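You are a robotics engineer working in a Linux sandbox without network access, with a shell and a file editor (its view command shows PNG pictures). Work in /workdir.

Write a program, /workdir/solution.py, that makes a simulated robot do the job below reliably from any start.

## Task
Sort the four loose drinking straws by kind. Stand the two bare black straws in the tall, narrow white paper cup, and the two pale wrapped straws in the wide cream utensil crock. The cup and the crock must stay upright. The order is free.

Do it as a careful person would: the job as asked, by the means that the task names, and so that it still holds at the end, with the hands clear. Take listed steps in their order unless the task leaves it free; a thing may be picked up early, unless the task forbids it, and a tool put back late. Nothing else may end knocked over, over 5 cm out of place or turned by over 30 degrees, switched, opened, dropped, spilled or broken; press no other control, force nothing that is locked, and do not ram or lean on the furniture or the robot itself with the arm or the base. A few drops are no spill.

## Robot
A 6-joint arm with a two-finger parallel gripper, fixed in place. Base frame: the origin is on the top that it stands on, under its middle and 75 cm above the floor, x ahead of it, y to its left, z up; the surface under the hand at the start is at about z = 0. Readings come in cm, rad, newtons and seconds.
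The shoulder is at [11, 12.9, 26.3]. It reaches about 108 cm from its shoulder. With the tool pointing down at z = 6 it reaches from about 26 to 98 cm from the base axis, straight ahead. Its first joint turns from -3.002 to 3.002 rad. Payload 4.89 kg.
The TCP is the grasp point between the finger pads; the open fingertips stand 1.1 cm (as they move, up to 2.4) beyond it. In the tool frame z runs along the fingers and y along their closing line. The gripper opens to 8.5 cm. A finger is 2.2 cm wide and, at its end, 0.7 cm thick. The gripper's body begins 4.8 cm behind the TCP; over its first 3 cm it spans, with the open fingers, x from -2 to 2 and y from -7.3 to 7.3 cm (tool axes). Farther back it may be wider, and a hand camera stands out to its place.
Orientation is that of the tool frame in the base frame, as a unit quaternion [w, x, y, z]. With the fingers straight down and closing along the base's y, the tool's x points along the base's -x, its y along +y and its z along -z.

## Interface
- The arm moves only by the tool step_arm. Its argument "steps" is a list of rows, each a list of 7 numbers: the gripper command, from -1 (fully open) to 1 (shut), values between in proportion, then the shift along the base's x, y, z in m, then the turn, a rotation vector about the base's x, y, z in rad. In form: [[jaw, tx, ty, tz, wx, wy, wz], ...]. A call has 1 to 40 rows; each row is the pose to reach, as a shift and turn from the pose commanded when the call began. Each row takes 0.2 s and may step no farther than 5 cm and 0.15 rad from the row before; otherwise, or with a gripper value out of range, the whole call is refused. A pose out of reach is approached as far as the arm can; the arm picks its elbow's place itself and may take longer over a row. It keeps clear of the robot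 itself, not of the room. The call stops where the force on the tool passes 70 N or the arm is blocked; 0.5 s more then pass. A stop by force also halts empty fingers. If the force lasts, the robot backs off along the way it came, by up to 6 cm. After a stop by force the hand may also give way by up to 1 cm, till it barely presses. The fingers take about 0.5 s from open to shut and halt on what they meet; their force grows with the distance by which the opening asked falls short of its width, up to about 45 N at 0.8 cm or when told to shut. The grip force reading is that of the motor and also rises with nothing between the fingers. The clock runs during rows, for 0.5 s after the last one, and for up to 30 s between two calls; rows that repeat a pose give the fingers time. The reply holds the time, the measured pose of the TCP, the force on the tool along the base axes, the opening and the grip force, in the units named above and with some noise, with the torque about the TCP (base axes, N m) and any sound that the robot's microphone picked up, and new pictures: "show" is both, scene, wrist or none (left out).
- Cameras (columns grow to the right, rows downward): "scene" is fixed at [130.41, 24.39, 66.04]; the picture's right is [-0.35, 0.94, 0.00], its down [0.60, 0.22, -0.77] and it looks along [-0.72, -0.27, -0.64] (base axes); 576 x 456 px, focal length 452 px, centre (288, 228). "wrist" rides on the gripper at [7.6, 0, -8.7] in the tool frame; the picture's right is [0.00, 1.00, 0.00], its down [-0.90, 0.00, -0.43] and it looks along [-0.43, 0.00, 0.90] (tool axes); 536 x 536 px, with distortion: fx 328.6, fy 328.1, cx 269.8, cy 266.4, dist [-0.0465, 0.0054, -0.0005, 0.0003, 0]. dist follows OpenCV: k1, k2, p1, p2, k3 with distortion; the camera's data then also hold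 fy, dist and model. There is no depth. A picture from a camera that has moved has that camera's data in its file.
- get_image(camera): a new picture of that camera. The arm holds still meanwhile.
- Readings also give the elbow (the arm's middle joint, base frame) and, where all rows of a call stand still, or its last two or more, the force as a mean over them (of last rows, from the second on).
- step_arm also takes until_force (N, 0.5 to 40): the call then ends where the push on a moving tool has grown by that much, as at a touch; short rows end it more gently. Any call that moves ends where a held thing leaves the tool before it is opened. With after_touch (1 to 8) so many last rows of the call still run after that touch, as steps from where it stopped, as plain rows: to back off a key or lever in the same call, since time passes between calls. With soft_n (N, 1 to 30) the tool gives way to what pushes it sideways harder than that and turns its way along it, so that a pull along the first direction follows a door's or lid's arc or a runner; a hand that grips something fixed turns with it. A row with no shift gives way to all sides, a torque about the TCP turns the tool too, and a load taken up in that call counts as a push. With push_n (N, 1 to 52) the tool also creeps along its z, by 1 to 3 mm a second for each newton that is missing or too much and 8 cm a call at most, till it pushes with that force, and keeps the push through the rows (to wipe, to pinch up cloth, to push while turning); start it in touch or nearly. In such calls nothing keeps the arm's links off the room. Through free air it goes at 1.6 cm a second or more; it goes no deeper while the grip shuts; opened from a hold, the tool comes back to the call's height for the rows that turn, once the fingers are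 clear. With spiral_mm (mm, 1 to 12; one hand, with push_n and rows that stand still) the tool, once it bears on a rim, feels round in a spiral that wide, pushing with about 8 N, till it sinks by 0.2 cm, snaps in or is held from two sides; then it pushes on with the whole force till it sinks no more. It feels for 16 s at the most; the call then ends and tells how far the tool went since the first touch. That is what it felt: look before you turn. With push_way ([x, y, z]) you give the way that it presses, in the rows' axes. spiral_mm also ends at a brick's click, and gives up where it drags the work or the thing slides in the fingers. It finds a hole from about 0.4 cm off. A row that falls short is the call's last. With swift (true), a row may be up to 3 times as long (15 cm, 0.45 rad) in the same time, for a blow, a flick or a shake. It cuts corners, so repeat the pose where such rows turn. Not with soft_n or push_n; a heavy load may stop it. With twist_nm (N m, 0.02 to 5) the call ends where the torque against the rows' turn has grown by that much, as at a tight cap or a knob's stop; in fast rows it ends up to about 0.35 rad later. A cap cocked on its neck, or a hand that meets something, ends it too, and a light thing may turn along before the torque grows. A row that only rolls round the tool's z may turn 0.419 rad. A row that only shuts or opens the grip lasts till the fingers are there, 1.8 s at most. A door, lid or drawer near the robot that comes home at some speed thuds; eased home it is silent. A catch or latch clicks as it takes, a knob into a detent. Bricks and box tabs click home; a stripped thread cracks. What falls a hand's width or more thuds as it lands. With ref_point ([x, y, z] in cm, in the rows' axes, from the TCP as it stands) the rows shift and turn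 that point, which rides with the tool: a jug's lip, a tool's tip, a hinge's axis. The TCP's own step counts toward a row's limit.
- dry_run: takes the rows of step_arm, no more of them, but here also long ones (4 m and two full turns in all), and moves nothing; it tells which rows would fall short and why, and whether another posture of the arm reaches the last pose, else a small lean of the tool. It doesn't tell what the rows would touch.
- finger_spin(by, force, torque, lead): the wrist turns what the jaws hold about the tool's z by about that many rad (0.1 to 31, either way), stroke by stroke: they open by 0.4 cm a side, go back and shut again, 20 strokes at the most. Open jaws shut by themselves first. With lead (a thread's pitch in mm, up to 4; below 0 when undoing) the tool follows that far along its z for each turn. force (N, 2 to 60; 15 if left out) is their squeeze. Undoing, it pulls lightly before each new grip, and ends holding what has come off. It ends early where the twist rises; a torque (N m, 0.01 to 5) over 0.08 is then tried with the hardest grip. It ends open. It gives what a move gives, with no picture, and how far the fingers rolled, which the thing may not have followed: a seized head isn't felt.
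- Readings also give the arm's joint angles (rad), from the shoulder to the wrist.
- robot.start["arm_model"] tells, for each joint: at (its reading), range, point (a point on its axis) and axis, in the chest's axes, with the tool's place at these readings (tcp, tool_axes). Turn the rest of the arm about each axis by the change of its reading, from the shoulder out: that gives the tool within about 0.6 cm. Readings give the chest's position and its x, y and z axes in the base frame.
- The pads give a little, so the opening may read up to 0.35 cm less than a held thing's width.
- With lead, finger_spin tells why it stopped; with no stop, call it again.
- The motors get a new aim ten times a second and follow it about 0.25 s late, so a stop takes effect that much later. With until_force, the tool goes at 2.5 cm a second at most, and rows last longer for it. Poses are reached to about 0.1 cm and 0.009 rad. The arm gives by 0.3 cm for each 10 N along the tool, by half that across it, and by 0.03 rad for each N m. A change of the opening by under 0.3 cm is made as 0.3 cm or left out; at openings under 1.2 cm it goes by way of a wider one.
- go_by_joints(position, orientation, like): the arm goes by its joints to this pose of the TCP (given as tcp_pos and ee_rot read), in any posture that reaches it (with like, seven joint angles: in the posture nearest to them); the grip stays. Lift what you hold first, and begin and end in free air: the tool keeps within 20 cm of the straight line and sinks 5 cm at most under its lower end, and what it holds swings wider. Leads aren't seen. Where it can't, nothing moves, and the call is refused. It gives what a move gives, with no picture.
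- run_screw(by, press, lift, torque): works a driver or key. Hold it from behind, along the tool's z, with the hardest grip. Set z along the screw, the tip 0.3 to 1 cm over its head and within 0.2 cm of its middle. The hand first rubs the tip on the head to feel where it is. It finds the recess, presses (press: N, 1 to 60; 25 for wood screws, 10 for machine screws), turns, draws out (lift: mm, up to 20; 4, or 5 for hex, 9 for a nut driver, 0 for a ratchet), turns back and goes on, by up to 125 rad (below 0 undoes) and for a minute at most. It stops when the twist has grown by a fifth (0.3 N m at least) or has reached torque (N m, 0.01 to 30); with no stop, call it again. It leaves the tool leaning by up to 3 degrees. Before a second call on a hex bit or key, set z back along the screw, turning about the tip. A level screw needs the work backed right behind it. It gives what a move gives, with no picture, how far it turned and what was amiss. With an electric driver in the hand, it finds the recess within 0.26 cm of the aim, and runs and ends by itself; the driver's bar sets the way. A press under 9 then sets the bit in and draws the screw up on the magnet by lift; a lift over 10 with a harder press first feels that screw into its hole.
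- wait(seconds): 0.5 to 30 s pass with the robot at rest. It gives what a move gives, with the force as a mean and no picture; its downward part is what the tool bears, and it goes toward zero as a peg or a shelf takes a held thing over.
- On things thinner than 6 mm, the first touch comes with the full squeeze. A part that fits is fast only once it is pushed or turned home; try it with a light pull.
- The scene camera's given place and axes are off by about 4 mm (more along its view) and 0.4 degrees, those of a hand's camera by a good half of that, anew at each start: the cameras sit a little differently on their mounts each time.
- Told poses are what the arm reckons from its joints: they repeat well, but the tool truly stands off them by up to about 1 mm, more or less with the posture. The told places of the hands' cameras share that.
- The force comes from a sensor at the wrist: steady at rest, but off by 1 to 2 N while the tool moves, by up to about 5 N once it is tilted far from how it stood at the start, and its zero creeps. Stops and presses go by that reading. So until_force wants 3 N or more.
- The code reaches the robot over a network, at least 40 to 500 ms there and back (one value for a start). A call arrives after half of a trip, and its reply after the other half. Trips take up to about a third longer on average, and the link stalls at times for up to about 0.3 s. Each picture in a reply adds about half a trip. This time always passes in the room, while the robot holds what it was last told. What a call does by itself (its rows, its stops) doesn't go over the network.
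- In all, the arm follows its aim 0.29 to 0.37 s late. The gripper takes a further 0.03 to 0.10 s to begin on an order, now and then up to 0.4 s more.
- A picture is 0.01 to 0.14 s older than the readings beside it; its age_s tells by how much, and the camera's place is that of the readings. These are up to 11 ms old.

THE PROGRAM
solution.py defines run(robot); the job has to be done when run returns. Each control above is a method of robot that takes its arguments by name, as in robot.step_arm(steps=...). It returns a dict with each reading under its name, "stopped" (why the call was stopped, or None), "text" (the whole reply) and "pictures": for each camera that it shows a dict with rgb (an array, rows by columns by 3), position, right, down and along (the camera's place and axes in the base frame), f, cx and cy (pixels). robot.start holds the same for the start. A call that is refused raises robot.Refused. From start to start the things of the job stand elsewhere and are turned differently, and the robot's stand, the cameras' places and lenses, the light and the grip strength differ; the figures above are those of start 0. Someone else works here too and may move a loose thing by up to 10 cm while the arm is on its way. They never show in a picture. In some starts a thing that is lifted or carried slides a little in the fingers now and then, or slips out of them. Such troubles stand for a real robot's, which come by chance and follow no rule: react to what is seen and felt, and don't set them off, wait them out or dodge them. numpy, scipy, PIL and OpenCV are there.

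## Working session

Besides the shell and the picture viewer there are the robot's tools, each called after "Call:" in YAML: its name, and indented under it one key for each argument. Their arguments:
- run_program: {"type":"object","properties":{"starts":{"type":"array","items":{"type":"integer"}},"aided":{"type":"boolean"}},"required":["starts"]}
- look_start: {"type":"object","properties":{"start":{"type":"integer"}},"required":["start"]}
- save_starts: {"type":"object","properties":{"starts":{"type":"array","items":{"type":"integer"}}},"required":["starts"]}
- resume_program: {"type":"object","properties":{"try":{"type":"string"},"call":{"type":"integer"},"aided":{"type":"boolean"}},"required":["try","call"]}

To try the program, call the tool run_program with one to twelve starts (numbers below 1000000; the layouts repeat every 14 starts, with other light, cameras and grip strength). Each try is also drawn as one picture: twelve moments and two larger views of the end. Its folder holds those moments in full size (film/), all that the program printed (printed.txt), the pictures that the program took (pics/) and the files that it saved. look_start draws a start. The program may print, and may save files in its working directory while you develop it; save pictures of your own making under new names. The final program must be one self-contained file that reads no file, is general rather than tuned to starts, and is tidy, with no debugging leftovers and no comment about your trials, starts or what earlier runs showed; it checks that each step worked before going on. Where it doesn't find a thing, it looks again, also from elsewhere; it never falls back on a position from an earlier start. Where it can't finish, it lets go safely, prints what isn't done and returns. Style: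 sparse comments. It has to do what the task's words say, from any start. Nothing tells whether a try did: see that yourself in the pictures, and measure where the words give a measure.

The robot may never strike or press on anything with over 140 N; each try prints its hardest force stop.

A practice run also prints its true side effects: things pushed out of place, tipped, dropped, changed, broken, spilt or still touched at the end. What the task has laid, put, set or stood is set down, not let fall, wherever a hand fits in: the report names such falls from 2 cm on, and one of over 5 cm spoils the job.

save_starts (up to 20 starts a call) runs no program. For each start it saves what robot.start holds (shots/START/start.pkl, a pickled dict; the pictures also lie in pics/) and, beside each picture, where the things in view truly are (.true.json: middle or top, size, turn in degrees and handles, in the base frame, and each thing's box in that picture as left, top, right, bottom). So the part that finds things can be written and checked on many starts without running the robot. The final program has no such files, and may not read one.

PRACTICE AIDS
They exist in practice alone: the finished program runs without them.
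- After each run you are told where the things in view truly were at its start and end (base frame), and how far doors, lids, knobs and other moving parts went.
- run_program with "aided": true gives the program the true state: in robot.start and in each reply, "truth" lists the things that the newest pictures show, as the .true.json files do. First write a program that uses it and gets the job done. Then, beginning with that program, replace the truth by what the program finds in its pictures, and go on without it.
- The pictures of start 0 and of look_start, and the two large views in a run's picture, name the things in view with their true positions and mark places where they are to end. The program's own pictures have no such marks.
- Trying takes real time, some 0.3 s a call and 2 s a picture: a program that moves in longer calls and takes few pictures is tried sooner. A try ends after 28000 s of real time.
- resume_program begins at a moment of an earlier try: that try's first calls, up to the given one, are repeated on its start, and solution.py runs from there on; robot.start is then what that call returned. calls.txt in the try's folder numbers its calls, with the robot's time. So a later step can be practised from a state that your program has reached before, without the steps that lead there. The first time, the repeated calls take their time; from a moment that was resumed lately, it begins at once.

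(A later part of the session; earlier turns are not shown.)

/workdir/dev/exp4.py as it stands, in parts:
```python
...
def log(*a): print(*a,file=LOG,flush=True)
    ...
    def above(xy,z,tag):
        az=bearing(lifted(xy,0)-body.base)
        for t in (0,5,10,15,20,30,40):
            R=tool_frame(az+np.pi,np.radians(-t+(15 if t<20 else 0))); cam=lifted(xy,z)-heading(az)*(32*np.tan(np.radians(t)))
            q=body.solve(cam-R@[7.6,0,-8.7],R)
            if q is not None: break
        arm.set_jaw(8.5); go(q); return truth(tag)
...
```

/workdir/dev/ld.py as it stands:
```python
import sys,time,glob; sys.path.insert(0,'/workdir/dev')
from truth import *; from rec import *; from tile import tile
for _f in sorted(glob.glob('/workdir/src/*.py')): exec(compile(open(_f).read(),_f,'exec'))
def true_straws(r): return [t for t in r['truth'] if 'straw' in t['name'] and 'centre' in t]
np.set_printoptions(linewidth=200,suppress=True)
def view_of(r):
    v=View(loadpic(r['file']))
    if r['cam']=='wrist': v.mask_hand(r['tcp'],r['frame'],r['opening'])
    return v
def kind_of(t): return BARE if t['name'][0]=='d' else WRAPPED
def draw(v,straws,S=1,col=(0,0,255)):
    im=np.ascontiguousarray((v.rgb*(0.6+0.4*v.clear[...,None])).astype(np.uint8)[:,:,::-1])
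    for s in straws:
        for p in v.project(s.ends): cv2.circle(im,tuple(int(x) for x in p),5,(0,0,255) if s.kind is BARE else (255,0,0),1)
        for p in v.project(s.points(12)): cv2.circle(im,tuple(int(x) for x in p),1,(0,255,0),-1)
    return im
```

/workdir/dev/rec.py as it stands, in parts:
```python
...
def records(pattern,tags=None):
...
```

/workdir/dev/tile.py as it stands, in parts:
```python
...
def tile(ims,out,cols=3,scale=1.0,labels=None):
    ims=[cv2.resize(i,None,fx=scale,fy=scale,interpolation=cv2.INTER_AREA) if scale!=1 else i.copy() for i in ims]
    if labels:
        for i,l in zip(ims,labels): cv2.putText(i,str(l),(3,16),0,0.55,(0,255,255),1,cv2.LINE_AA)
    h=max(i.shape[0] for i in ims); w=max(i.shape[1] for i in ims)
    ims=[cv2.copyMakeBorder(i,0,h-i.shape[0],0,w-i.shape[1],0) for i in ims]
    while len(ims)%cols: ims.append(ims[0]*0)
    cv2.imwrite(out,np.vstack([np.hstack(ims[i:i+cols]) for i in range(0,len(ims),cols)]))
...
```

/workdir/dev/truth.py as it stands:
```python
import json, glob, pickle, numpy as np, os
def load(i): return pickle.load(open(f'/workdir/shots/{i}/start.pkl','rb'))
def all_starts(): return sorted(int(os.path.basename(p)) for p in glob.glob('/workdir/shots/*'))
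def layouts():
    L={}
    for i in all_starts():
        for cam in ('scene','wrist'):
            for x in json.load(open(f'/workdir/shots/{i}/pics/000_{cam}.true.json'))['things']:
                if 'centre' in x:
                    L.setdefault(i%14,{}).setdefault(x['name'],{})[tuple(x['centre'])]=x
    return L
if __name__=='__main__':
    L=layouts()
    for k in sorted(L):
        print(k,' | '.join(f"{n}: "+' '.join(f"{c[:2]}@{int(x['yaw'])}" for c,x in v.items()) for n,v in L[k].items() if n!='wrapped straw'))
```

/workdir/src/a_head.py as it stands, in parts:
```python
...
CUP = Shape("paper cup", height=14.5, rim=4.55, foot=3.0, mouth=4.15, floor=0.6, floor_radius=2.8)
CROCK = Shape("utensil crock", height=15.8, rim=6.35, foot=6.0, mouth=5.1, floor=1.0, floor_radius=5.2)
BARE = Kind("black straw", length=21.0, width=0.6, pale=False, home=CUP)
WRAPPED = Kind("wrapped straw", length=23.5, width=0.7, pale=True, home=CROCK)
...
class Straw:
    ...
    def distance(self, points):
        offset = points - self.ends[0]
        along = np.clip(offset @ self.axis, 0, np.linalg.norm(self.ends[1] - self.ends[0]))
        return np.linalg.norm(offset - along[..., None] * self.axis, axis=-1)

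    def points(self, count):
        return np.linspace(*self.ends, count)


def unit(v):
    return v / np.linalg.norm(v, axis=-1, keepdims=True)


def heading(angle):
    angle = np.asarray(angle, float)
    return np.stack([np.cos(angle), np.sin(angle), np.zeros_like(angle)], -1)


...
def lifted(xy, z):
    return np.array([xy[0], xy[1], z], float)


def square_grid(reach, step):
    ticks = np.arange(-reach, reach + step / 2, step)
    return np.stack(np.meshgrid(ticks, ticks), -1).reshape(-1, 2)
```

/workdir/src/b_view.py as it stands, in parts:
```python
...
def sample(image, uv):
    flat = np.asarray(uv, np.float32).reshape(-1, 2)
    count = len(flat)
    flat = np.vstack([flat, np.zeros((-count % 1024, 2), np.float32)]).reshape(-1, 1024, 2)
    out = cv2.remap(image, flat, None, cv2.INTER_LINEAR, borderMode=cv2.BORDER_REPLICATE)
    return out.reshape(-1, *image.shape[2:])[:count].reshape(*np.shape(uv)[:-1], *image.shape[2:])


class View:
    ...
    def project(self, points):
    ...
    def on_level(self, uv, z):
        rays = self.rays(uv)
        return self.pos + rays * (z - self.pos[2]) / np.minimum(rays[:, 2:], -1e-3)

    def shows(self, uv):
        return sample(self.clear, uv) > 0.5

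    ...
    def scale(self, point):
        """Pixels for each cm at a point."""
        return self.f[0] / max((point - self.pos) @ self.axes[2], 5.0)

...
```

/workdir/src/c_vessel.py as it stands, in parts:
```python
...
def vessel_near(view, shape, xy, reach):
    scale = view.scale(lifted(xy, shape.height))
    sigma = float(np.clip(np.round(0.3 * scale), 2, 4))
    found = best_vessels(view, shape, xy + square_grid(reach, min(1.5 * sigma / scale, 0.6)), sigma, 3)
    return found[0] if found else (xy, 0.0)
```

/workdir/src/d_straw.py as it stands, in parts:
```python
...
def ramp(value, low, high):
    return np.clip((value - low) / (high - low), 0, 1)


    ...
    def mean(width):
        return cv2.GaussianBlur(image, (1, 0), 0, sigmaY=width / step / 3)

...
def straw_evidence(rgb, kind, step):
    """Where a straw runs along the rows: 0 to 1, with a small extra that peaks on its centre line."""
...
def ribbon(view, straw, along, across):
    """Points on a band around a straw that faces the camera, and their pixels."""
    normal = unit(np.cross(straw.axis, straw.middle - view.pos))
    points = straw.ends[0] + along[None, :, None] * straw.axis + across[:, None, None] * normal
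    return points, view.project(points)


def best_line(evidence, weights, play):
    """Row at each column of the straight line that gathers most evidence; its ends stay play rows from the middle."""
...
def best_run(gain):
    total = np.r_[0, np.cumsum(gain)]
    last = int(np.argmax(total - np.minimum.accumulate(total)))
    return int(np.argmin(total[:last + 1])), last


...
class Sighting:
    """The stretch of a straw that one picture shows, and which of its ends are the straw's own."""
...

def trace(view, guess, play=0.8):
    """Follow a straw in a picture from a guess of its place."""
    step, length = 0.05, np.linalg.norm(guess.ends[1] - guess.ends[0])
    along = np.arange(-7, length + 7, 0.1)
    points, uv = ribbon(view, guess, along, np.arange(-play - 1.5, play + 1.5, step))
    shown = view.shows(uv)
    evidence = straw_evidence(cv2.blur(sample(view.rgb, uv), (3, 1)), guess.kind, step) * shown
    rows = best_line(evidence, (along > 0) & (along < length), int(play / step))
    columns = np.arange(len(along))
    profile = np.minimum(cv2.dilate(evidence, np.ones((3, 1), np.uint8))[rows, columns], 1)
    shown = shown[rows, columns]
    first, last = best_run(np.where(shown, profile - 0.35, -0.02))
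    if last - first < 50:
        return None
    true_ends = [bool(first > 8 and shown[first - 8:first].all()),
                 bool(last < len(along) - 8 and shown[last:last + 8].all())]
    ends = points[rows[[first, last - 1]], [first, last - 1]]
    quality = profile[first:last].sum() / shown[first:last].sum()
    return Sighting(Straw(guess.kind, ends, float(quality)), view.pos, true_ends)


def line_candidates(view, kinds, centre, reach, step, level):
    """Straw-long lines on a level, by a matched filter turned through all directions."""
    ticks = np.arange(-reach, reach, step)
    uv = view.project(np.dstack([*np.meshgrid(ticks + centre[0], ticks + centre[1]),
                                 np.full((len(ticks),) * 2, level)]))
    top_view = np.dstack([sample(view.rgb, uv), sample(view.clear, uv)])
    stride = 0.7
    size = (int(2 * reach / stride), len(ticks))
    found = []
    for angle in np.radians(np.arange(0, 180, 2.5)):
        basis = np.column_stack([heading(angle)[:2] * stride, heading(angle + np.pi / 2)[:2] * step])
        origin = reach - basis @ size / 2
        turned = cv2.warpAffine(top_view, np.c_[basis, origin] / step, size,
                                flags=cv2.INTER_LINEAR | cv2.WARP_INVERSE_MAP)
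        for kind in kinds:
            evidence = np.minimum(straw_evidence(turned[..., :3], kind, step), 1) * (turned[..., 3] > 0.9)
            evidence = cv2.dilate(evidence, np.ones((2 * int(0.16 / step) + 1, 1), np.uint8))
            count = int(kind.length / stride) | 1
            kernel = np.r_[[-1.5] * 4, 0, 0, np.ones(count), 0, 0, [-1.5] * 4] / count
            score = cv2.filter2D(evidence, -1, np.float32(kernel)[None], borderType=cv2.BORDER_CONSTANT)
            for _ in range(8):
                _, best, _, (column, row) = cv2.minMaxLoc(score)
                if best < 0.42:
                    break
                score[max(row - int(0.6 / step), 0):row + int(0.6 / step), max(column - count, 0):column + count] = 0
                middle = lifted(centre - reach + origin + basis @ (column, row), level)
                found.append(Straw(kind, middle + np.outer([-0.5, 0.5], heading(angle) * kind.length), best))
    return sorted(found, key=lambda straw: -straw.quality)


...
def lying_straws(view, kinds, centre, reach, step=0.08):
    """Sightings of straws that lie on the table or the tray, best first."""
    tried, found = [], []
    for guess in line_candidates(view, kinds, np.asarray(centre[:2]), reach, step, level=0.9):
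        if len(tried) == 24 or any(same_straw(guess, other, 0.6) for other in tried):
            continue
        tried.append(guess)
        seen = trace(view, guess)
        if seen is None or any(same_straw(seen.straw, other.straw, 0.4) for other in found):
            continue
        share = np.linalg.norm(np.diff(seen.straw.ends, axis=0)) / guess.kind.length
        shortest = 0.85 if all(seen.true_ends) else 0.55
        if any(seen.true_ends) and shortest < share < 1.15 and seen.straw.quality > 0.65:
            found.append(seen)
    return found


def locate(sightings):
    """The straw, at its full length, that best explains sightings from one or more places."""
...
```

View /workdir/dev/t.png

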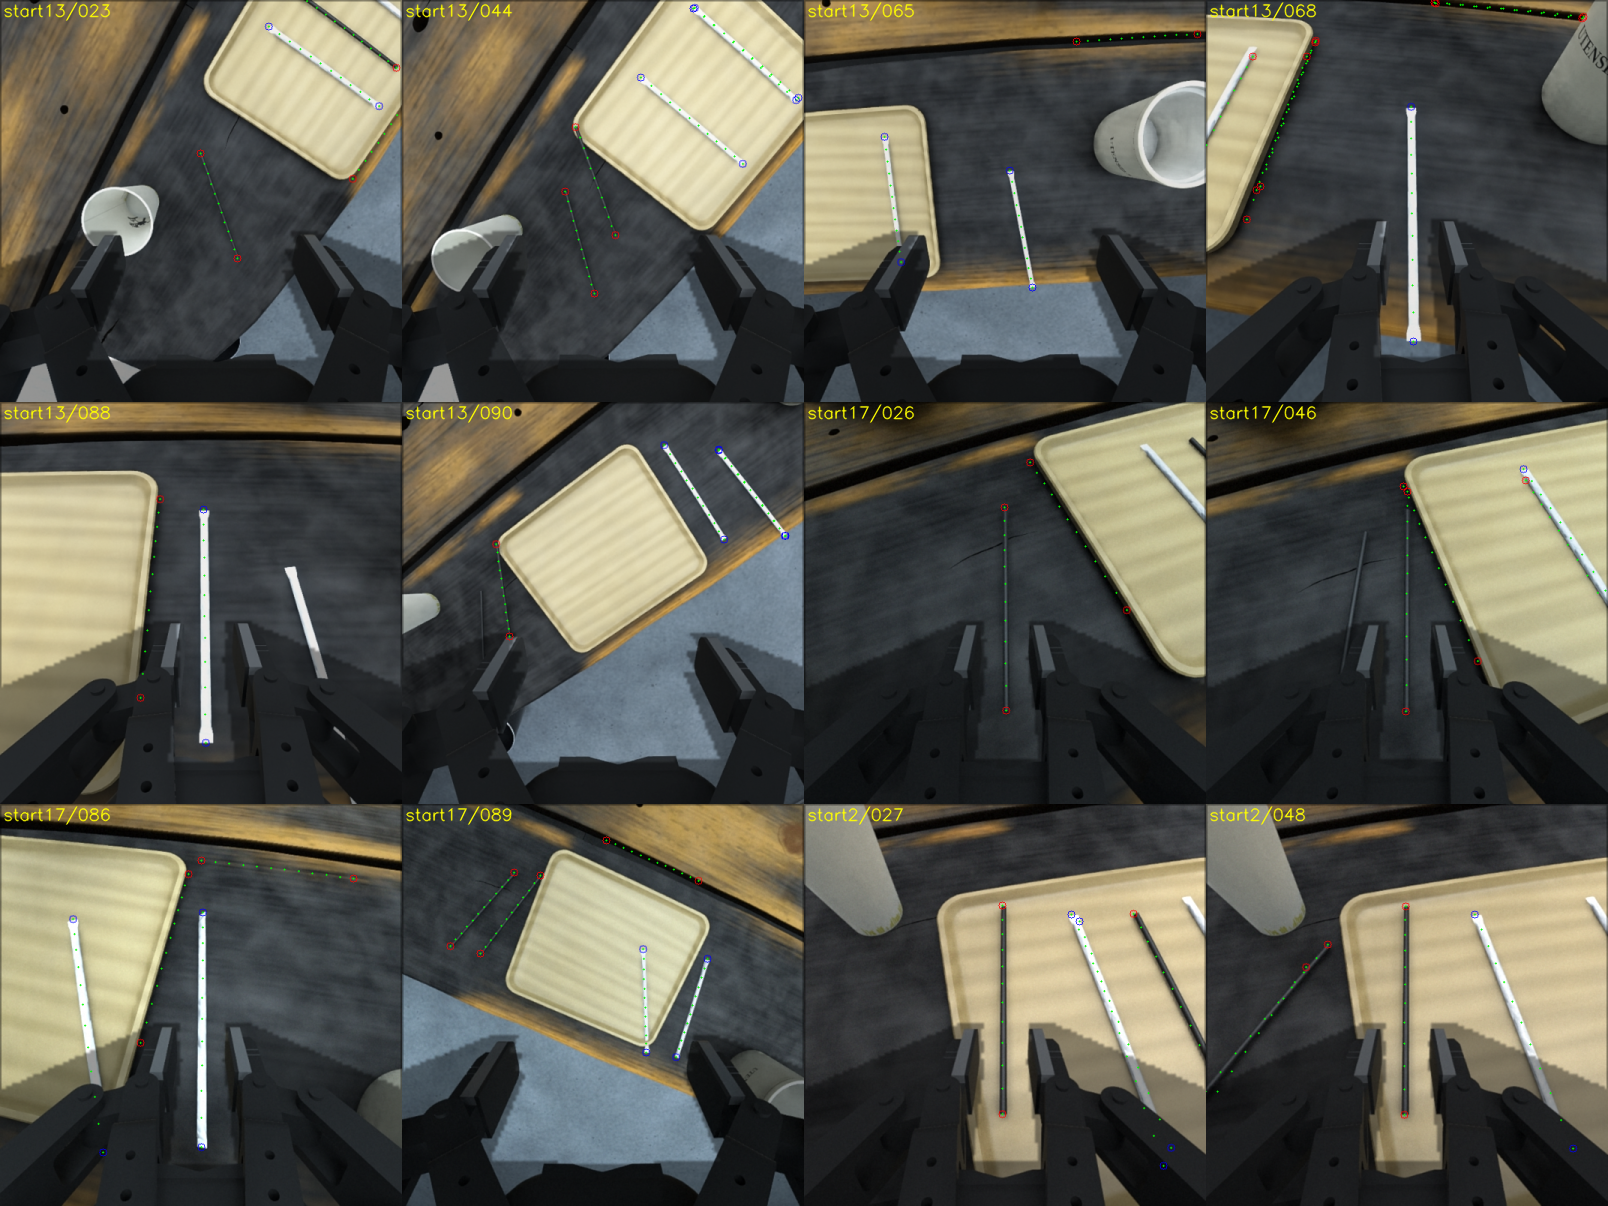

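```bash
cd /workdir && cat dev/tile.py && python dev/truth.py && ls runs/007_start20 runs/007_start20/pics | head -80
```

```text
import sys, cv2, numpy as np, os
def tile(ims,out,cols=3,scale=1.0,labels=None):
    ims=[cv2.resize(i,None,fx=scale,fy=scale,interpolation=cv2.INTER_AREA) if scale!=1 else i.copy() for i in ims]
    if labels:
        for i,l in zip(ims,labels): cv2.putText(i,str(l),(3,16),0,0.55,(0,255,255),1,cv2.LINE_AA)
    h=max(i.shape[0] for i in ims); w=max(i.shape[1] for i in ims)
    ims=[cv2.copyMakeBorder(i,0,h-i.shape[0],0,w-i.shape[1],0) for i in ims]
    while len(ims)%cols: ims.append(ims[0]*0)
    cv2.imwrite(out,np.vstack([np.hstack(ims[i:i+cols]) for i in range(0,len(ims),cols)]))
if __name__=='__main__':
    out,cols,scale=sys.argv[1],int(sys.argv[2]),float(sys.argv[3]); fs=sys.argv[4:]
    tile([cv2.imread(f) for f in fs],out,cols,scale,[os.path.basename(f)[:-4] for f in fs])
0 drinking straw: (56.3, -5.0)@90 (70.3, -5.0)@90 | paper cup: (39.2, 6.3)@135 | bamboo tray: (66.8, -4.0)@0 | utensil crock: (96.3, -3.2)@115
1 drinking straw: (75.0, 1.1)@180 (75.0, 15.1)@180 | utensil crock: (61.6, 53.3)@169 | bamboo tray: (74.0, 11.6)@90
2 drinking straw: (60.9, -14.5)@180 (60.9, -0.5)@180 | bamboo tray: (59.9, -4.0)@90 | utensil crock: (40.9, 45.9)@83 | paper cup: (43.3, -29.1)@70
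3 drinking straw: (45.2, -25.5)@135 (55.1, -15.6)@135 | bamboo tray: (51.9, -17.4)@45 | paper cup: (17.9, -55.8)@75 | utensil crock: (90.9, 4.9)@-43
4 drinking straw: (50.0, -34.8)@-180 (50.0, -20.8)@-180 | utensil crock: (51.1, 6.9)@70 | bamboo tray: (49.0, -24.3)@90 | paper cup: (39.1, -73.2)@-67
5 drinking straw: (75.0, -2.0)@-180 (75.0, 12.0)@-180 | paper cup: (74.2, -35.4)@2 | utensil crock: (71.6, 36.4)@-9 | bamboo tray: (74.0, 8.5)@90
6 drinking straw: (50.1, -20.7)@135 (60.0, -10.8)@135 (50.1, -20.6)@135 (60.0, -10.7)@135 | paper cup: (23.6, -51.2)@-116 | bamboo tray: (56.8, -12.5)@45 | utensil crock: (86.5, 17.7)@9
7 drinking straw: (75.0, -3.2)@-180 (75.0, 10.8)@-180 | bamboo tray: (74.0, 7.3)@90 | paper cup: (82.5, -20.5)@-28 | utensil crock: (65.3, 42.6)@77
8 drinking straw: (69.4, 15.5)@-180 (69.4, 29.5)@-180 | paper cup: (61.6, -9.3)@-155 | bamboo tray: (68.4, 26.0)@90 | utensil crock: (59.4, 62.8)@-18
9 drinking straw: (50.0, -19.7)@180 (50.0, -5.7)@180 | bamboo tray: (49.0, -9.2)@90 | paper cup: (44.6, -36.6)@-147 | utensil crock: (43.7, 44.2)@148
10 drinking straw: (50.0, -47.5)@-180 (50.0, -33.5)@-180 | utensil crock: (46.1, -5.4)@139 | bamboo tray: (49.0, -37.0)@90
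11 drinking straw: (56.0, -5.0)@90 (70.0, -5.0)@90 | paper cup: (37.0, -11.1)@-67 | bamboo tray: (66.5, -4.0)@0
12 drinking straw: (45.0, -45.6)@180 (45.0, -31.6)@180 | bamboo tray: (44.0, -35.1)@90 | utensil crock: (55.1, 5.9)@-47
13 drinking straw: (53.5, -44.5)@180 (53.5, -30.5)@180 | paper cup: (38.3, -74.1)@120 | bamboo tray: (52.5, -34.0)@90 | utensil crock: (44.8, 19.4)@28
runs/007_start20:
calls.txt
film
film.png
log.txt
pics
printed.txt
rec.pkl
solution.py

runs/007_start20/pics:
000_scene.json
000_scene.png
000_wrist.json
000_wrist.png
003_wrist.json
003_wrist.png
006_wrist.json
006_wrist.png
008_wrist.json
008_wrist.png
011_wrist.json
011_wrist.png
013_wrist.json
013_wrist.png
019_wrist.json
019_wrist.png
022_wrist.json
022_wrist.png
024_wrist.json
024_wrist.png
027_wrist.json
027_wrist.png
033_wrist.json
033_wrist.png
036_wrist.json
036_wrist.png
038_wrist.json
038_wrist.png
041_wrist.json
041_wrist.png
044_wrist.json
044_wrist.png
050_wrist.json
050_wrist.png
053_wrist.json
053_wrist.png
055_wrist.json
055_wrist.png
058_wrist.json
058_wrist.png
064_wrist.json
064_wrist.png
067_wrist.json
067_wrist.png
069_wrist.json
069_wrist.png
072_wrist.json
072_wrist.png
074_wrist.json
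074_wrist.png
081_wrist.json
081_wrist.png
084_wrist.json
084_wrist.png
086_wrist.json
086_wrist.png
088_wrist.json
088_wrist.png
094_wrist.json
094_wrist.png
097_wrist.json
097_wrist.png
099_wrist.json
099_wrist.png
102_wrist.json
102_wrist.png
104_wrist.json
104_wrist.png
110_wrist.json
```

```bash
cd /workdir && cat > dev/t6.py <<'EOF'
exec(open('/workdir/dev/ld.py').read())
import pickle
cv2.setNumThreads(1)
part=int(sys.argv[1])
out=[]
allr=[r for r in records('00[678]_*')]
known={}
for r in allr:
    for t in true_straws(r):
        if t['centre'][2]<4: known.setdefault(r['name'].split('/')[0],[]).append(t)
sel=[r for r in allr if r['cam']=='wrist' and r['tag'] in ('survey','pregrasp','fallen','fallen_pre','vessel','inspect')]
for r in sel[part::2]:
    v=view_of(r); c=v.on_level([[268,190]],0.9)[0]
    f=lying_straws(v,(BARE,WRAPPED),c,36)
    for s in f:
        e=locate([s]); lab=0
        for t in known[r['name'].split('/')[0]]:
            if kind_of(t) is not e.kind: continue
            T=Straw(e.kind,np.array(t['centre'])+np.outer([-.5,.5],heading(np.radians(t['yaw']))*e.kind.length))
            if np.median(T.distance(s.straw.points(9)))<1.5: lab=1
        L=np.linalg.norm(np.diff(s.straw.ends,axis=0))
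        along=np.arange(-8,L+8,0.2); across=np.arange(-2.5,2.51,0.05)
        _,uv=ribbon(v,s.straw,along,across)
        out.append(dict(name=r['name'],file=r['file'],tag=r['tag'],pale=e.kind.pale,lab=lab,q=e.quality,ends=e.ends,seen=s.straw.ends,te=s.true_ends,L=L,img=sample(v.rgb,uv).astype(np.uint8),shown=v.shows(uv),scale=v.scale(e.middle)))
pickle.dump(out,open(f'/workdir/dev/cand{part}.pkl','wb')); print(len(sel),len(out))
EOF
(OMP_NUM_THREADS=1 python dev/t6.py 0 & OMP_NUM_THREADS=1 python dev/t6.py 1; wait)
```

```text
429 542
429 544
```

```bash
cd /workdir && cat > dev/t7.py <<'EOF'
import pickle,numpy as np,cv2,sys
sys.path.insert(0,'dev'); from tile import tile
C=pickle.load(open('dev/cand0.pkl','rb'))+pickle.load(open('dev/cand1.pkl','rb'))
print([(p,l,sum(c['pale']==p and c['lab']==l for c in C)) for p in (0,1) for l in (0,1)])
def strip(c):
    im=(c['img']*(0.4+0.6*c['shown'][...,None])).astype(np.uint8)[:,:,::-1]
    im=cv2.resize(im,(260,50),interpolation=cv2.INTER_AREA); 
    return cv2.copyMakeBorder(im,12,0,0,4,0)
def show(S,out):
    ims=[]
    for c in S:
        im=strip(c); cv2.putText(im,f"{c['name'][9:]} q{c['q']:.2f} z{c['ends'][0,2]:.1f},{c['ends'][1,2]:.1f} {int(c['te'][0])}{int(c['te'][1])}",(0,10),0,0.38,(0,255,255),1,cv2.LINE_AA); ims.append(im)
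    tile(ims,out,6)
if __name__=='__main__':
    F=[c for c in C if not c['lab']]
    F.sort(key=lambda c:(c['pale'],-c['q']))
    show(F[:132],'dev/t.png')
EOF
python dev/t7.py
```

```text
[(0, 0, 237), (0, 1, 290), (1, 0, 48), (1, 1, 511)]
```

View /workdir/dev/t.png

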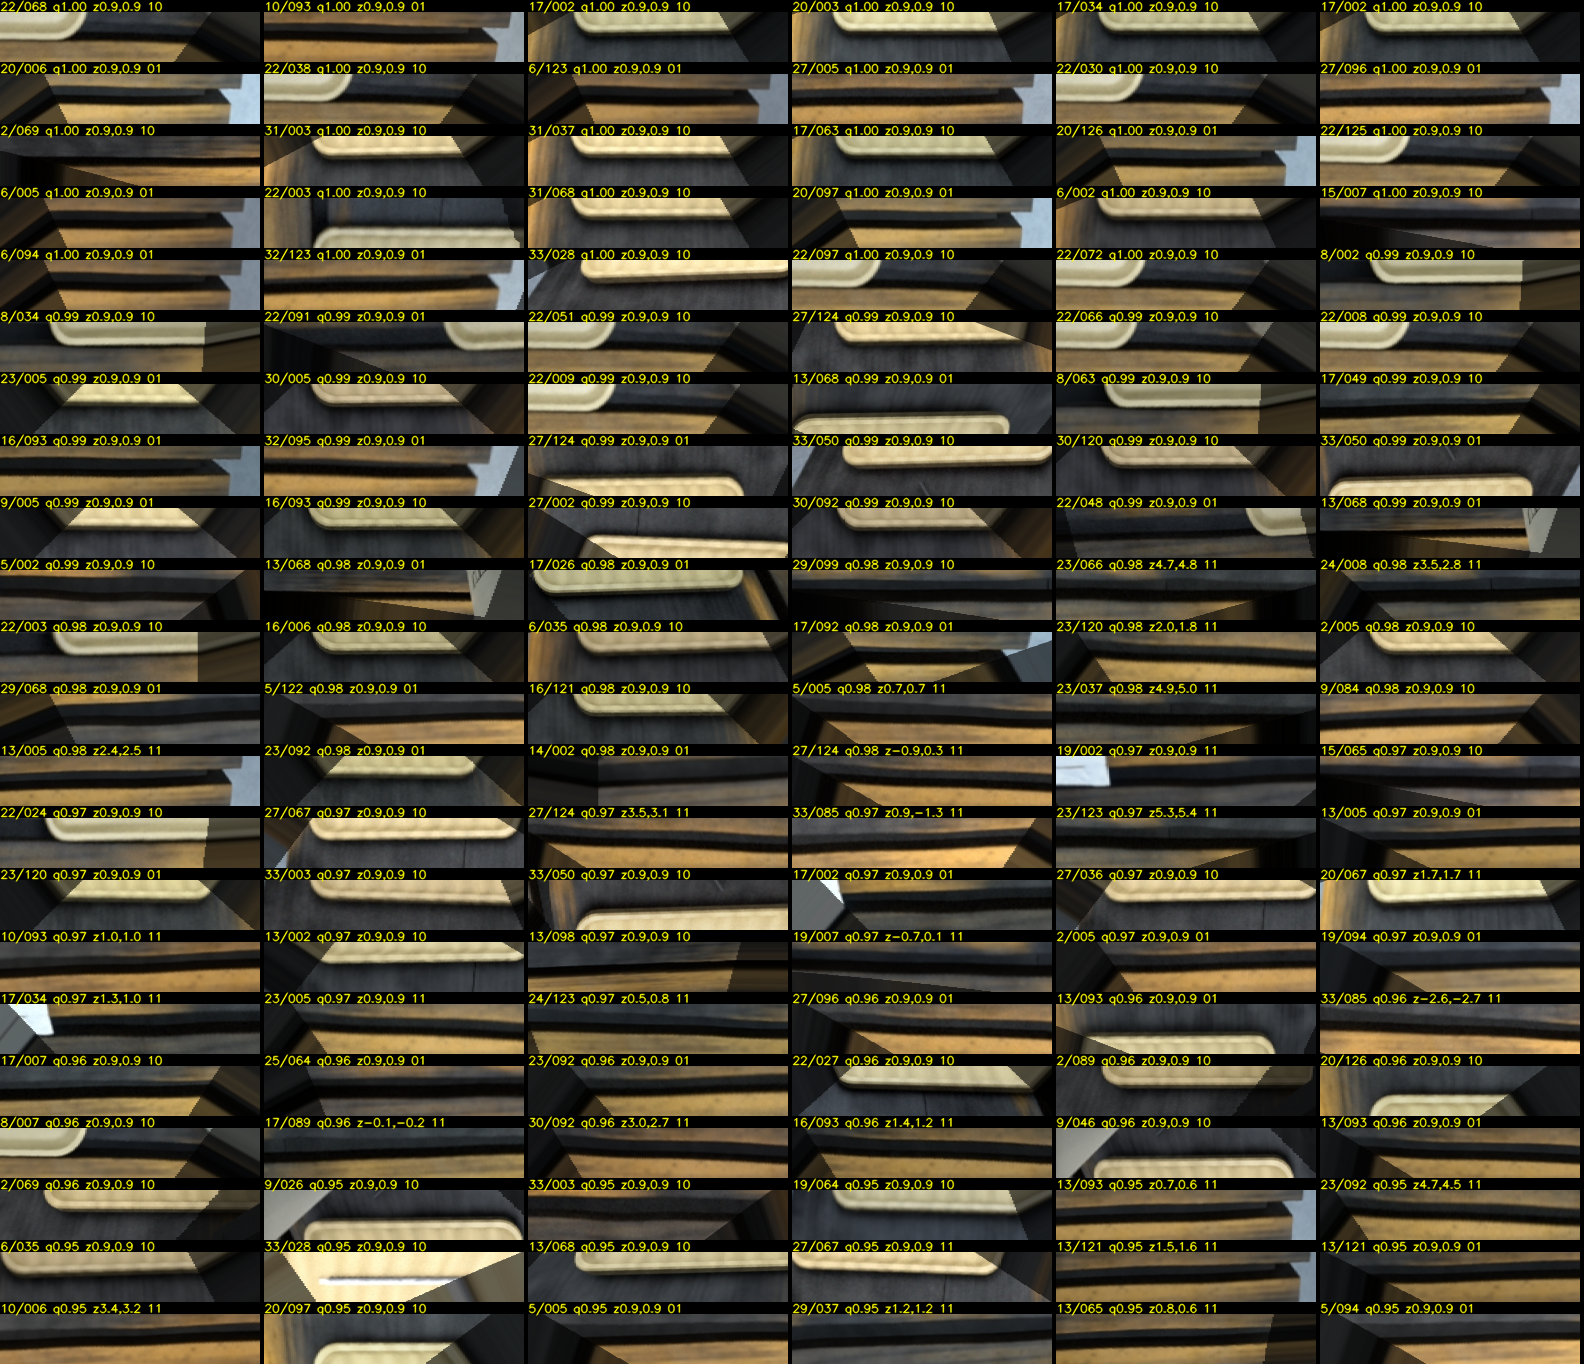

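```bash
cd /workdir && cat > dev/t8.py <<'EOF'
from t7 import *
np.set_printoptions(linewidth=200,suppress=True,precision=2)
across=np.arange(-2.5,2.51,0.05)
def feats(c):
    al=np.arange(-8,c['L']+8,0.2)[:c['img'].shape[1]]
    m=(al>0.5)&(al<c['L']-0.5)&c['shown'][50]
    g=np.log(c['img'][:,m].astype(float).mean(2)+10)
    core=g[np.abs(across)<0.18].mean(0); l=g[(across>0.7)&(across<1.2)].mean(0); r=g[(across<-0.7)&(across>-1.2)].mean(0)
    col=np.median(c['img'][np.abs(across)<0.18][:,m].reshape(-1,3),0)
    return [np.exp(np.median(core))-10,np.median(np.abs(l-r)),np.median(np.minimum(l,r)-core),np.exp(np.median(np.minimum(l,r)))-10,col[2]/(col[0]+1),c['q'],sum(c['te']),c['ends'][:,2].mean(),c['L']]
for c in C: c['f']=np.array(feats(c))
if __name__=='__main__':
  print('core asym contrast flank tint q ends z L')
  for p in (0,1):
    for l in (1,0):
        F=np.array([c['f'] for c in C if c['pale']==p and c['lab']==l])
        print('pale',p,'true',l); print(np.percentile(F,[0,2,10,50,90,98,100],axis=0))
EOF
cd /workdir && python dev/t8.py
```

```text
[(0, 0, 237), (0, 1, 290), (1, 0, 48), (1, 1, 511)]
core asym contrast flank tint q ends z L
pale 0 true 1
[[ 29.09   0.01  -0.44  28.07   0.76   0.67   1.     0.16  12.01]
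 [ 41.5    0.01  -0.38  34.27   0.82   0.98   1.     0.51  12.5 ]
 [ 52.38   0.01  -0.3   47.46   0.86   0.99   1.     0.76  17.59]
 [ 67.75   0.03   0.85 176.5    1.02   1.     2.     0.9   21.  ]
 [ 81.38   0.1    1.12 205.79   1.16   1.     2.     1.13  21.3 ]
 [ 90.06   0.22   1.25 220.51   1.21   1.     2.     1.43  21.7 ]
 [ 97.84   0.34   1.32 235.11   1.22   1.     2.     2.66  23.2 ]]
pale 0 true 0
[[  3.13   0.03  -1.59   6.63   0.29   0.65   1.    -2.64  12.21]
 [  4.16   0.1    0.1   20.87   0.36   0.68   1.    -0.97  14.09]
 [  6.54   0.58   0.45  27.79   0.47   0.78   1.     0.8   14.8 ]
 [ 12.38   0.94   0.72  42.84   0.71   0.95   1.     0.9   20.63]
 [ 36.81   1.15   1.02  70.32   1.05   1.     2.     1.65  23.32]
 [119.95   1.33   1.47 183.75   1.16   1.     2.     4.51  23.86]
 [138.68   1.65   1.77 224.28   1.58   1.     2.     5.6   24.13]]
pale 1 true 1
[[202.33   0.    -1.45  49.62   0.93   0.85   1.    -2.57  13.3 ]
 [213.2    0.01  -1.27  58.02   0.96   0.96   1.     0.36  15.02]
 [225.99   0.02  -0.39 149.88   0.98   0.99   1.     0.69  16.1 ]
 [245.28   0.04  -0.28 181.69   1.     1.     2.     0.9   23.4 ]
 [254.     0.1   -0.16 209.95   1.07   1.     2.     1.02  23.7 ]
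 [254.3    0.14  -0.1  228.2    1.13   1.     2.     1.12  23.8 ]
 [254.48   0.2   -0.07 237.09   1.15   1.     2.     1.27  24.  ]]
pale 1 true 0
[[136.     0.07  -0.99  56.38   0.84   0.65   1.    -0.15  20.  ]
 [140.09   0.08  -0.98  60.74   0.85   0.65   1.    -0.12  20.  ]
 [157.84   0.11  -0.96  64.81   0.85   0.66   1.7    0.25  22.78]
 [184.82   0.7   -0.86  73.92   0.86   0.73   2.     2.5   25.85]
 [232.54   0.76  -0.37 123.91   1.03   0.86   2.     5.68  26.9 ]
 [242.54   0.79  -0.22 142.74   1.06   0.91   2.     5.83  27.  ]
 [243.99   0.79  -0.22 145.97   1.06   0.93   2.     5.85  27.  ]]
```

```bash
cd /workdir && cat > dev/t9.py <<'EOF'
from t8 import *
def ok(c):
    core,asym,con,fl,tint,q,te,z,L=c['f']
    if asym>0.45 or q<0.8: return False
    if c['pale']: return core>170 and tint>0.9
    return 24<core<110 and tint>0.7
F=[c for c in C if not c['lab'] and ok(c)]; M=[c for c in C if c['lab'] and not ok(c)]
for c in F: print('false',c['name'],c['pale'],c['f'])
for c in M: print('miss',c['name'],c['pale'],c['f'])
T=[c for c in C if c['lab'] and not c['pale'] and c['f'][3]<90]
show(F+M+T,'dev/t.png')
EOF
python dev/t9.py
```

```text
[(0, 0, 237), (0, 1, 290), (1, 0, 48), (1, 1, 511)]
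false 006_start14/124 True [207.33   0.07  -0.47 122.73   1.06   0.88   2.     1.1   24.  ]
false 006_start14/124 True [203.45   0.1   -0.54 115.15   1.06   0.86   2.     1.09  24.  ]
false 007_start24/100 False [57.69  0.15 -0.1  52.43  0.95  0.84  1.    0.9  17.3 ]
false 007_start28/094 True [208.07   0.12  -0.42 126.66   1.03   0.85   2.     0.03  20.  ]
false 007_start31/126 True [243.99   0.08  -0.43 145.97   1.04   0.93   2.     0.02  20.  ]
false 006_start14/096 True [214.6    0.08  -0.43 132.14   1.06   0.85   2.     1.06  23.9 ]
false 007_start28/122 True [220.71   0.12  -0.42 142.53   1.03   0.87   2.    -0.02  21.61]
false 007_start28/122 True [202.39   0.1   -0.41 128.05   1.04   0.86   2.    -0.15  20.5 ]
miss 008_start17/049 False [43.88  0.09  0.12 48.84  1.16  0.67  2.    0.18 19.84]
```

View /workdir/dev/t.png

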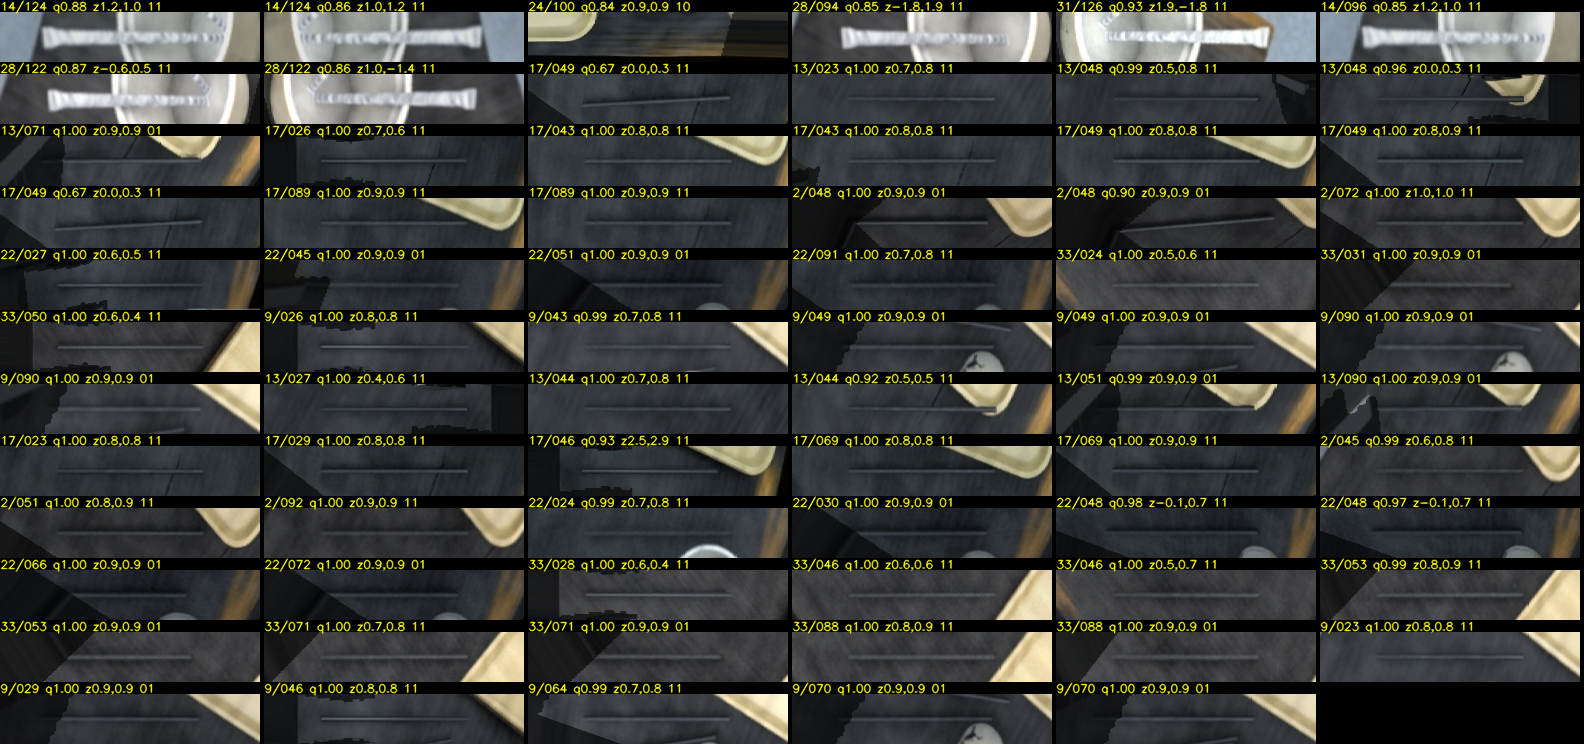

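```bash
cd /workdir && cat > dev/t10.py <<'EOF'
exec(open('/workdir/dev/ld.py').read())
ims=[];names=[]
for r in list(records('007_*',['inspect']))[:32]:
    v=view_of(r)
    st=[t for t in true_straws(r) if t['centre'][2]>4]
    ves=[t for t in r['truth'] if t['name'] in (CUP.name,CROCK.name) and 'centre' in t]
    t=min(ves,key=lambda t:np.linalg.norm(np.array(t['centre'][:2])-v.pos[:2]))
    u=v.project(lifted(t['centre'],14)).astype(int)
    im=cv2.copyMakeBorder(v.rgb.astype(np.uint8)[:,:,::-1],120,120,120,120,0)[u[1]:u[1]+240,u[0]:u[0]+240]
    ims.append(im); names.append(r['name'][9:])
tile(ims,'dev/t.png',8,0.85,names)
EOF
python dev/t10.py; grep -h stands runs/007_start2[0-3]/log.txt
```

```text
    stands [([22.6, -53.7, 10.8], 80.0, 75, [0.5, 21.0])]
    stands [([22.6, -53.7, 10.8], 80.0, 75, [0.5, 21.0]), ([25.4, -53.2, 10.8], 125.0, 75, [0.5, 21.0])]
    stands [([90.2, 16.4, 12.1], 168.0, 70, [0.9, 23.2])]
    stands [([90.2, 16.4, 12.1], 168.0, 70, [0.9, 23.2]), ([89.1, 20.5, 12.1], -141.0, 71, [0.9, 23.3])]
    stands [([84.1, -22.8, 10.8], -45.0, 76, [0.5, 21.1])]
    stands [([84.0, -22.8, 10.8], -45.0, 76, [0.5, 21.1]), ([85.1, -19.5, 10.8], 15.0, 77, [0.5, 21.1])]
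    stands [([69.4, 42.8, 12.2], 13.0, 73, [0.9, 23.6])]
    stands [([69.4, 42.8, 12.2], 13.0, 73, [0.9, 23.6]), ([66.2, 46.4, 12.0], 80.0, 71, [0.9, 23.2])]
    stands [([63.3, -11.5, 10.8], 140.0, 75, [0.5, 21.0])]
    stands [([63.3, -11.5, 10.8], 140.0, 75, [0.5, 21.0]), ([64.0, -7.9, 10.7], 21.0, 75, [0.5, 20.9])]
    stands [([63.1, 63.6, 12.1], 20.0, 71, [0.9, 23.3])]
    stands [([63.1, 63.6, 12.1], 20.0, 71, [0.9, 23.3]), ([59.7, 66.7, 12.0], 79.0, 70, [0.9, 23.2])]
    stands [([44.9, -39.2, 10.8], 107.0, 75, [0.5, 21.0])]
    stands [([44.9, -39.1, 10.8], 107.0, 75, [0.5, 21.0]), ([47.2, -36.6, 10.8], 164.0, 75, [0.5, 21.0])]
    stands [([47.4, 45.5, 12.1], -155.0, 71, [0.9, 23.3])]
    stands [([47.4, 45.5, 12.1], -155.0, 71, [0.9, 23.3]), ([44.1, 47.9, 12.1], -104.0, 70, [0.9, 23.2])]
```

View /workdir/dev/t.png

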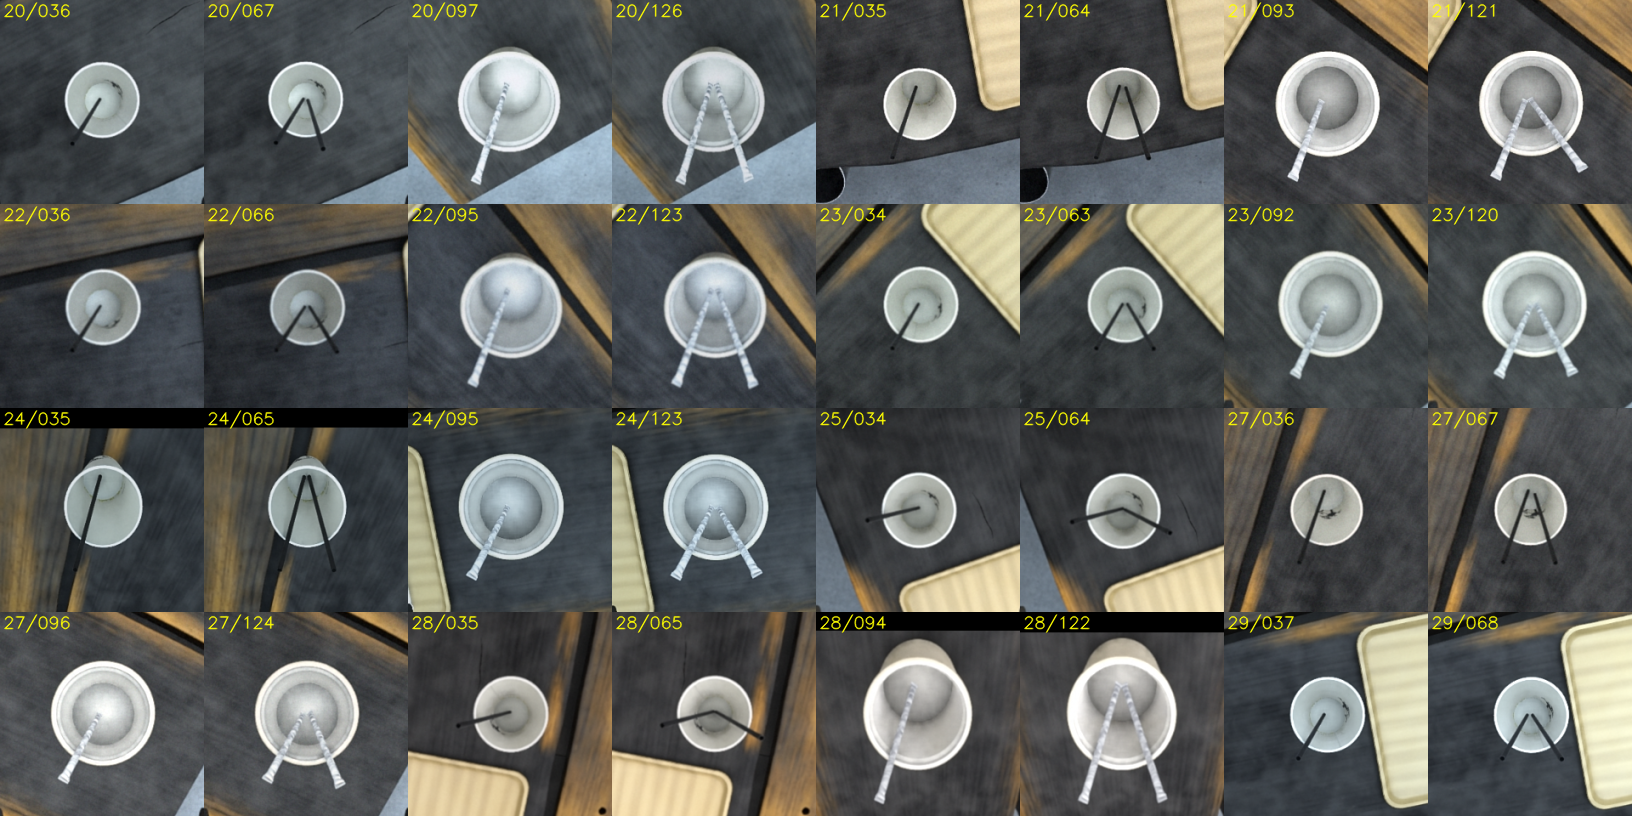

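```bash
cd /workdir && python - <<'EOF'
s=open('src/d_straw.py').read()
old=s[s.index("def trace(view"):s.index("def line_candidates")]
new='''def looks_like(kind, rgb, flanks):
    """Whether a line has a straw's colour and the same ground on both sides, unlike a crack or an edge."""
    red, green, blue = np.median(rgb, 0)
    light = (red + green + blue) / 3
    left, right = np.log(flanks.mean(-1) + 10)
    if np.median(np.abs(left - right)) > 0.45:
        return False
    return light > 160 and blue > 0.88 * red if kind.pale else 22 < light < 110 and blue > 0.68 * red


def trace(view, guess, play=0.8):
    """Follow a straw in a picture from a guess of its place; None if there is none."""
    step, length = 0.05, np.linalg.norm(guess.ends[1] - guess.ends[0])
    along = np.arange(-7, length + 7, 0.1)
    points, uv = ribbon(view, guess, along, np.arange(-play - 1.5, play + 1.5, step))
    shown = view.shows(uv)
    rgb = cv2.blur(sample(view.rgb, uv), (3, 1))
    evidence = straw_evidence(rgb, guess.kind, step) * shown
    rows = best_line(evidence, (along > 0) & (along < length), int(play / step))
    columns = np.arange(len(along))
    profile = np.minimum(cv2.dilate(evidence, np.ones((3, 1), np.uint8))[rows, columns], 1)
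    shown = shown[rows, columns]
    first, last = best_run(np.where(shown, profile - 0.35, -0.02))
    run = columns[first:last][shown[first:last]]
    if len(run) < 50:
        return None
    core, *flanks = (rgb[np.clip(rows[run] + int(side / step), 0, len(rgb) - 1), run] for side in (0, -0.9, 0.9))
    if not looks_like(guess.kind, core, np.array(flanks)):
        return None
    true_ends = [bool(first > 8 and shown[first - 8:first].all()),
                 bool(last < len(along) - 8 and shown[last:last + 8].all())]
    ends = points[rows[[first, last - 1]], [first, last - 1]]
    return Sighting(Straw(guess.kind, ends, float(profile[run].mean())), view.pos, true_ends)


'''
s=s.replace(old,new)
s=s.replace('''        seen = trace(view, guess)
        if seen is None or any''','''        seen = trace(view, guess)
        seen = seen and trace(view, seen.straw)
        if seen is None or any''')
s=s.replace("seen.straw.quality > 0.65","seen.straw.quality > 0.85")
s+='''

def standing_straws(view, kind, xy):
    """Up to two straws that stand on their vessel's floor and lean on its rim, seen from above."""
    shape = kind.home
    feet = square_grid(shape.floor_radius, 0.6)
    feet = feet[np.linalg.norm(feet, axis=1) < shape.floor_radius]
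    feet = (np.c_[feet, np.zeros(len(feet))] + lifted(xy, shape.floor))[:, None]
    rests = lifted(xy, shape.height) + (shape.mouth - kind.width / 2) * heading(np.radians(np.arange(0, 360, 3)))
    feet, axes = (v.reshape(-1, 3) for v in np.broadcast_arrays(feet, unit(rests - feet)))
    normals = np.cross(axes, unit(feet - view.pos))
    broadside = np.linalg.norm(normals, axis=1) > 0.1
    feet, axes, normals = feet[broadside], axes[broadside], unit(normals[broadside])
    # A black straw shows against the cup's wall, a wrapped one by its tint and where it stands out over the rim.
    top = kind.length - 0.7 if kind.pale else shape.height - 1.5
    points = feet[:, None] + axes[:, None] * np.linspace(3, top, 16)[:, None]
    soft = np.log(cv2.GaussianBlur(view.rgb, (0, 0), 0.8) + 10)
    cues = np.dstack([soft[..., 2], 3 * (soft[..., 2] - soft[..., 0])]) if kind.pale else -soft[..., 1:2] / 3
    core, left, right = (sample(cues, view.project(points + side * normals[:, None])) for side in (0, -0.7, 0.7))
    ridge = (core - np.maximum(left, right)).reshape(*points.shape[:2], -1).max(-1)
    crossing = points + (view.pos - points) * (shape.height - points[..., 2:]) / (view.pos[2] - points[..., 2:])
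    exposed = (points[..., 2] > shape.height) | (np.linalg.norm(crossing[..., :2] - xy, axis=-1) < shape.mouth)
    evidence = (ramp(ridge, 0.04, 0.14) + 0.1 * ramp(ridge, 0, 1)) * exposed
    found = []
    while len(found) < 2:
        score = evidence.sum(1) / np.maximum(exposed.sum(1), 10)
        best = int(np.argmax(score))
        if score[best] < THRESH:
            break
        found.append(Straw(kind, feet[best] + np.outer([0, kind.length], axes[best]), float(score[best])))
        evidence *= np.abs((points - feet[best]) @ normals[best]) > kind.width
    return found
'''
open('src/d_straw.py','w').write(s)
EOF
cat > dev/t11.py <<'EOF'
exec(open('/workdir/dev/ld.py').read())
THRESH=0
rows=[];ims=[];names=[];T=[]
for r in list(records('00[67]_*',['inspect','vessel'])):
    v=view_of(r)
    ves=[t for t in r['truth'] if t['name'] in (CUP.name,CROCK.name) and 'centre' in t]
    if not ves: continue
    t=min(ves,key=lambda t:np.linalg.norm(np.array(t['centre'][:2])-v.pos[:2]))
    kind=BARE if t['name']==CUP.name else WRAPPED
    xy,s=vessel_near(v,kind.home,np.array(t['centre'][:2]),2)
    other=vessel_near(v,CUP if kind.pale else CROCK,np.array(t['centre'][:2]),6)[1]
    st=[u for u in true_straws(r) if u['centre'][2]>4 and kind_of(u) is kind]
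    t0=time.time(); f=standing_straws(v,kind,xy); T.append(time.time()-t0)
    err=[min(np.linalg.norm(e.middle-u['centre']) for e in f) for u in st]
    rows.append((kind.pale,len(st),f[0].quality,f[1].quality,max(err+[0]),s,other))
rows=np.array(rows,float); print('time',np.mean(T))
for p in (0,1):
    for n in (0,1,2):
        R=rows[(rows[:,0]==p)&(rows[:,1]==n)][:,2:]
        print(p,n,len(R),'min',R.min(0).round(2),'med',np.median(R,0).round(2),'max',R.max(0).round(2))
EOF
python dev/t11.py
```

```text
time 0.09417473486740224
0 0 24 min [0.   0.   0.   0.6  0.16] med [0.29 0.11 0.   0.8  0.19] max [0.36 0.22 0.   0.86 0.25]
0 1 23 min [1.03 0.   0.1  0.62 0.15] med [1.03 0.29 0.63 0.79 0.2 ] max [1.04 0.44 1.29 0.84 0.24]
0 2 23 min [1.03 0.94 0.3  0.61 0.15] med [1.03 1.03 0.8  0.76 0.18] max [1.04 1.04 1.37 0.82 0.22]
1 0 23 min [0.15 0.13 0.   0.76 0.18] med [0.19 0.18 0.   0.83 0.22] max [0.44 0.41 0.   0.88 0.27]
1 1 22 min [0.92 0.14 0.29 0.75 0.17] med [1.04 0.18 0.64 0.82 0.23] max [1.05 0.28 2.2  0.86 0.27]
1 2 22 min [1.02 0.98 0.37 0.74 0.18] med [1.05 1.04 0.71 0.81 0.23] max [1.06 1.05 2.2  0.85 0.28]
```

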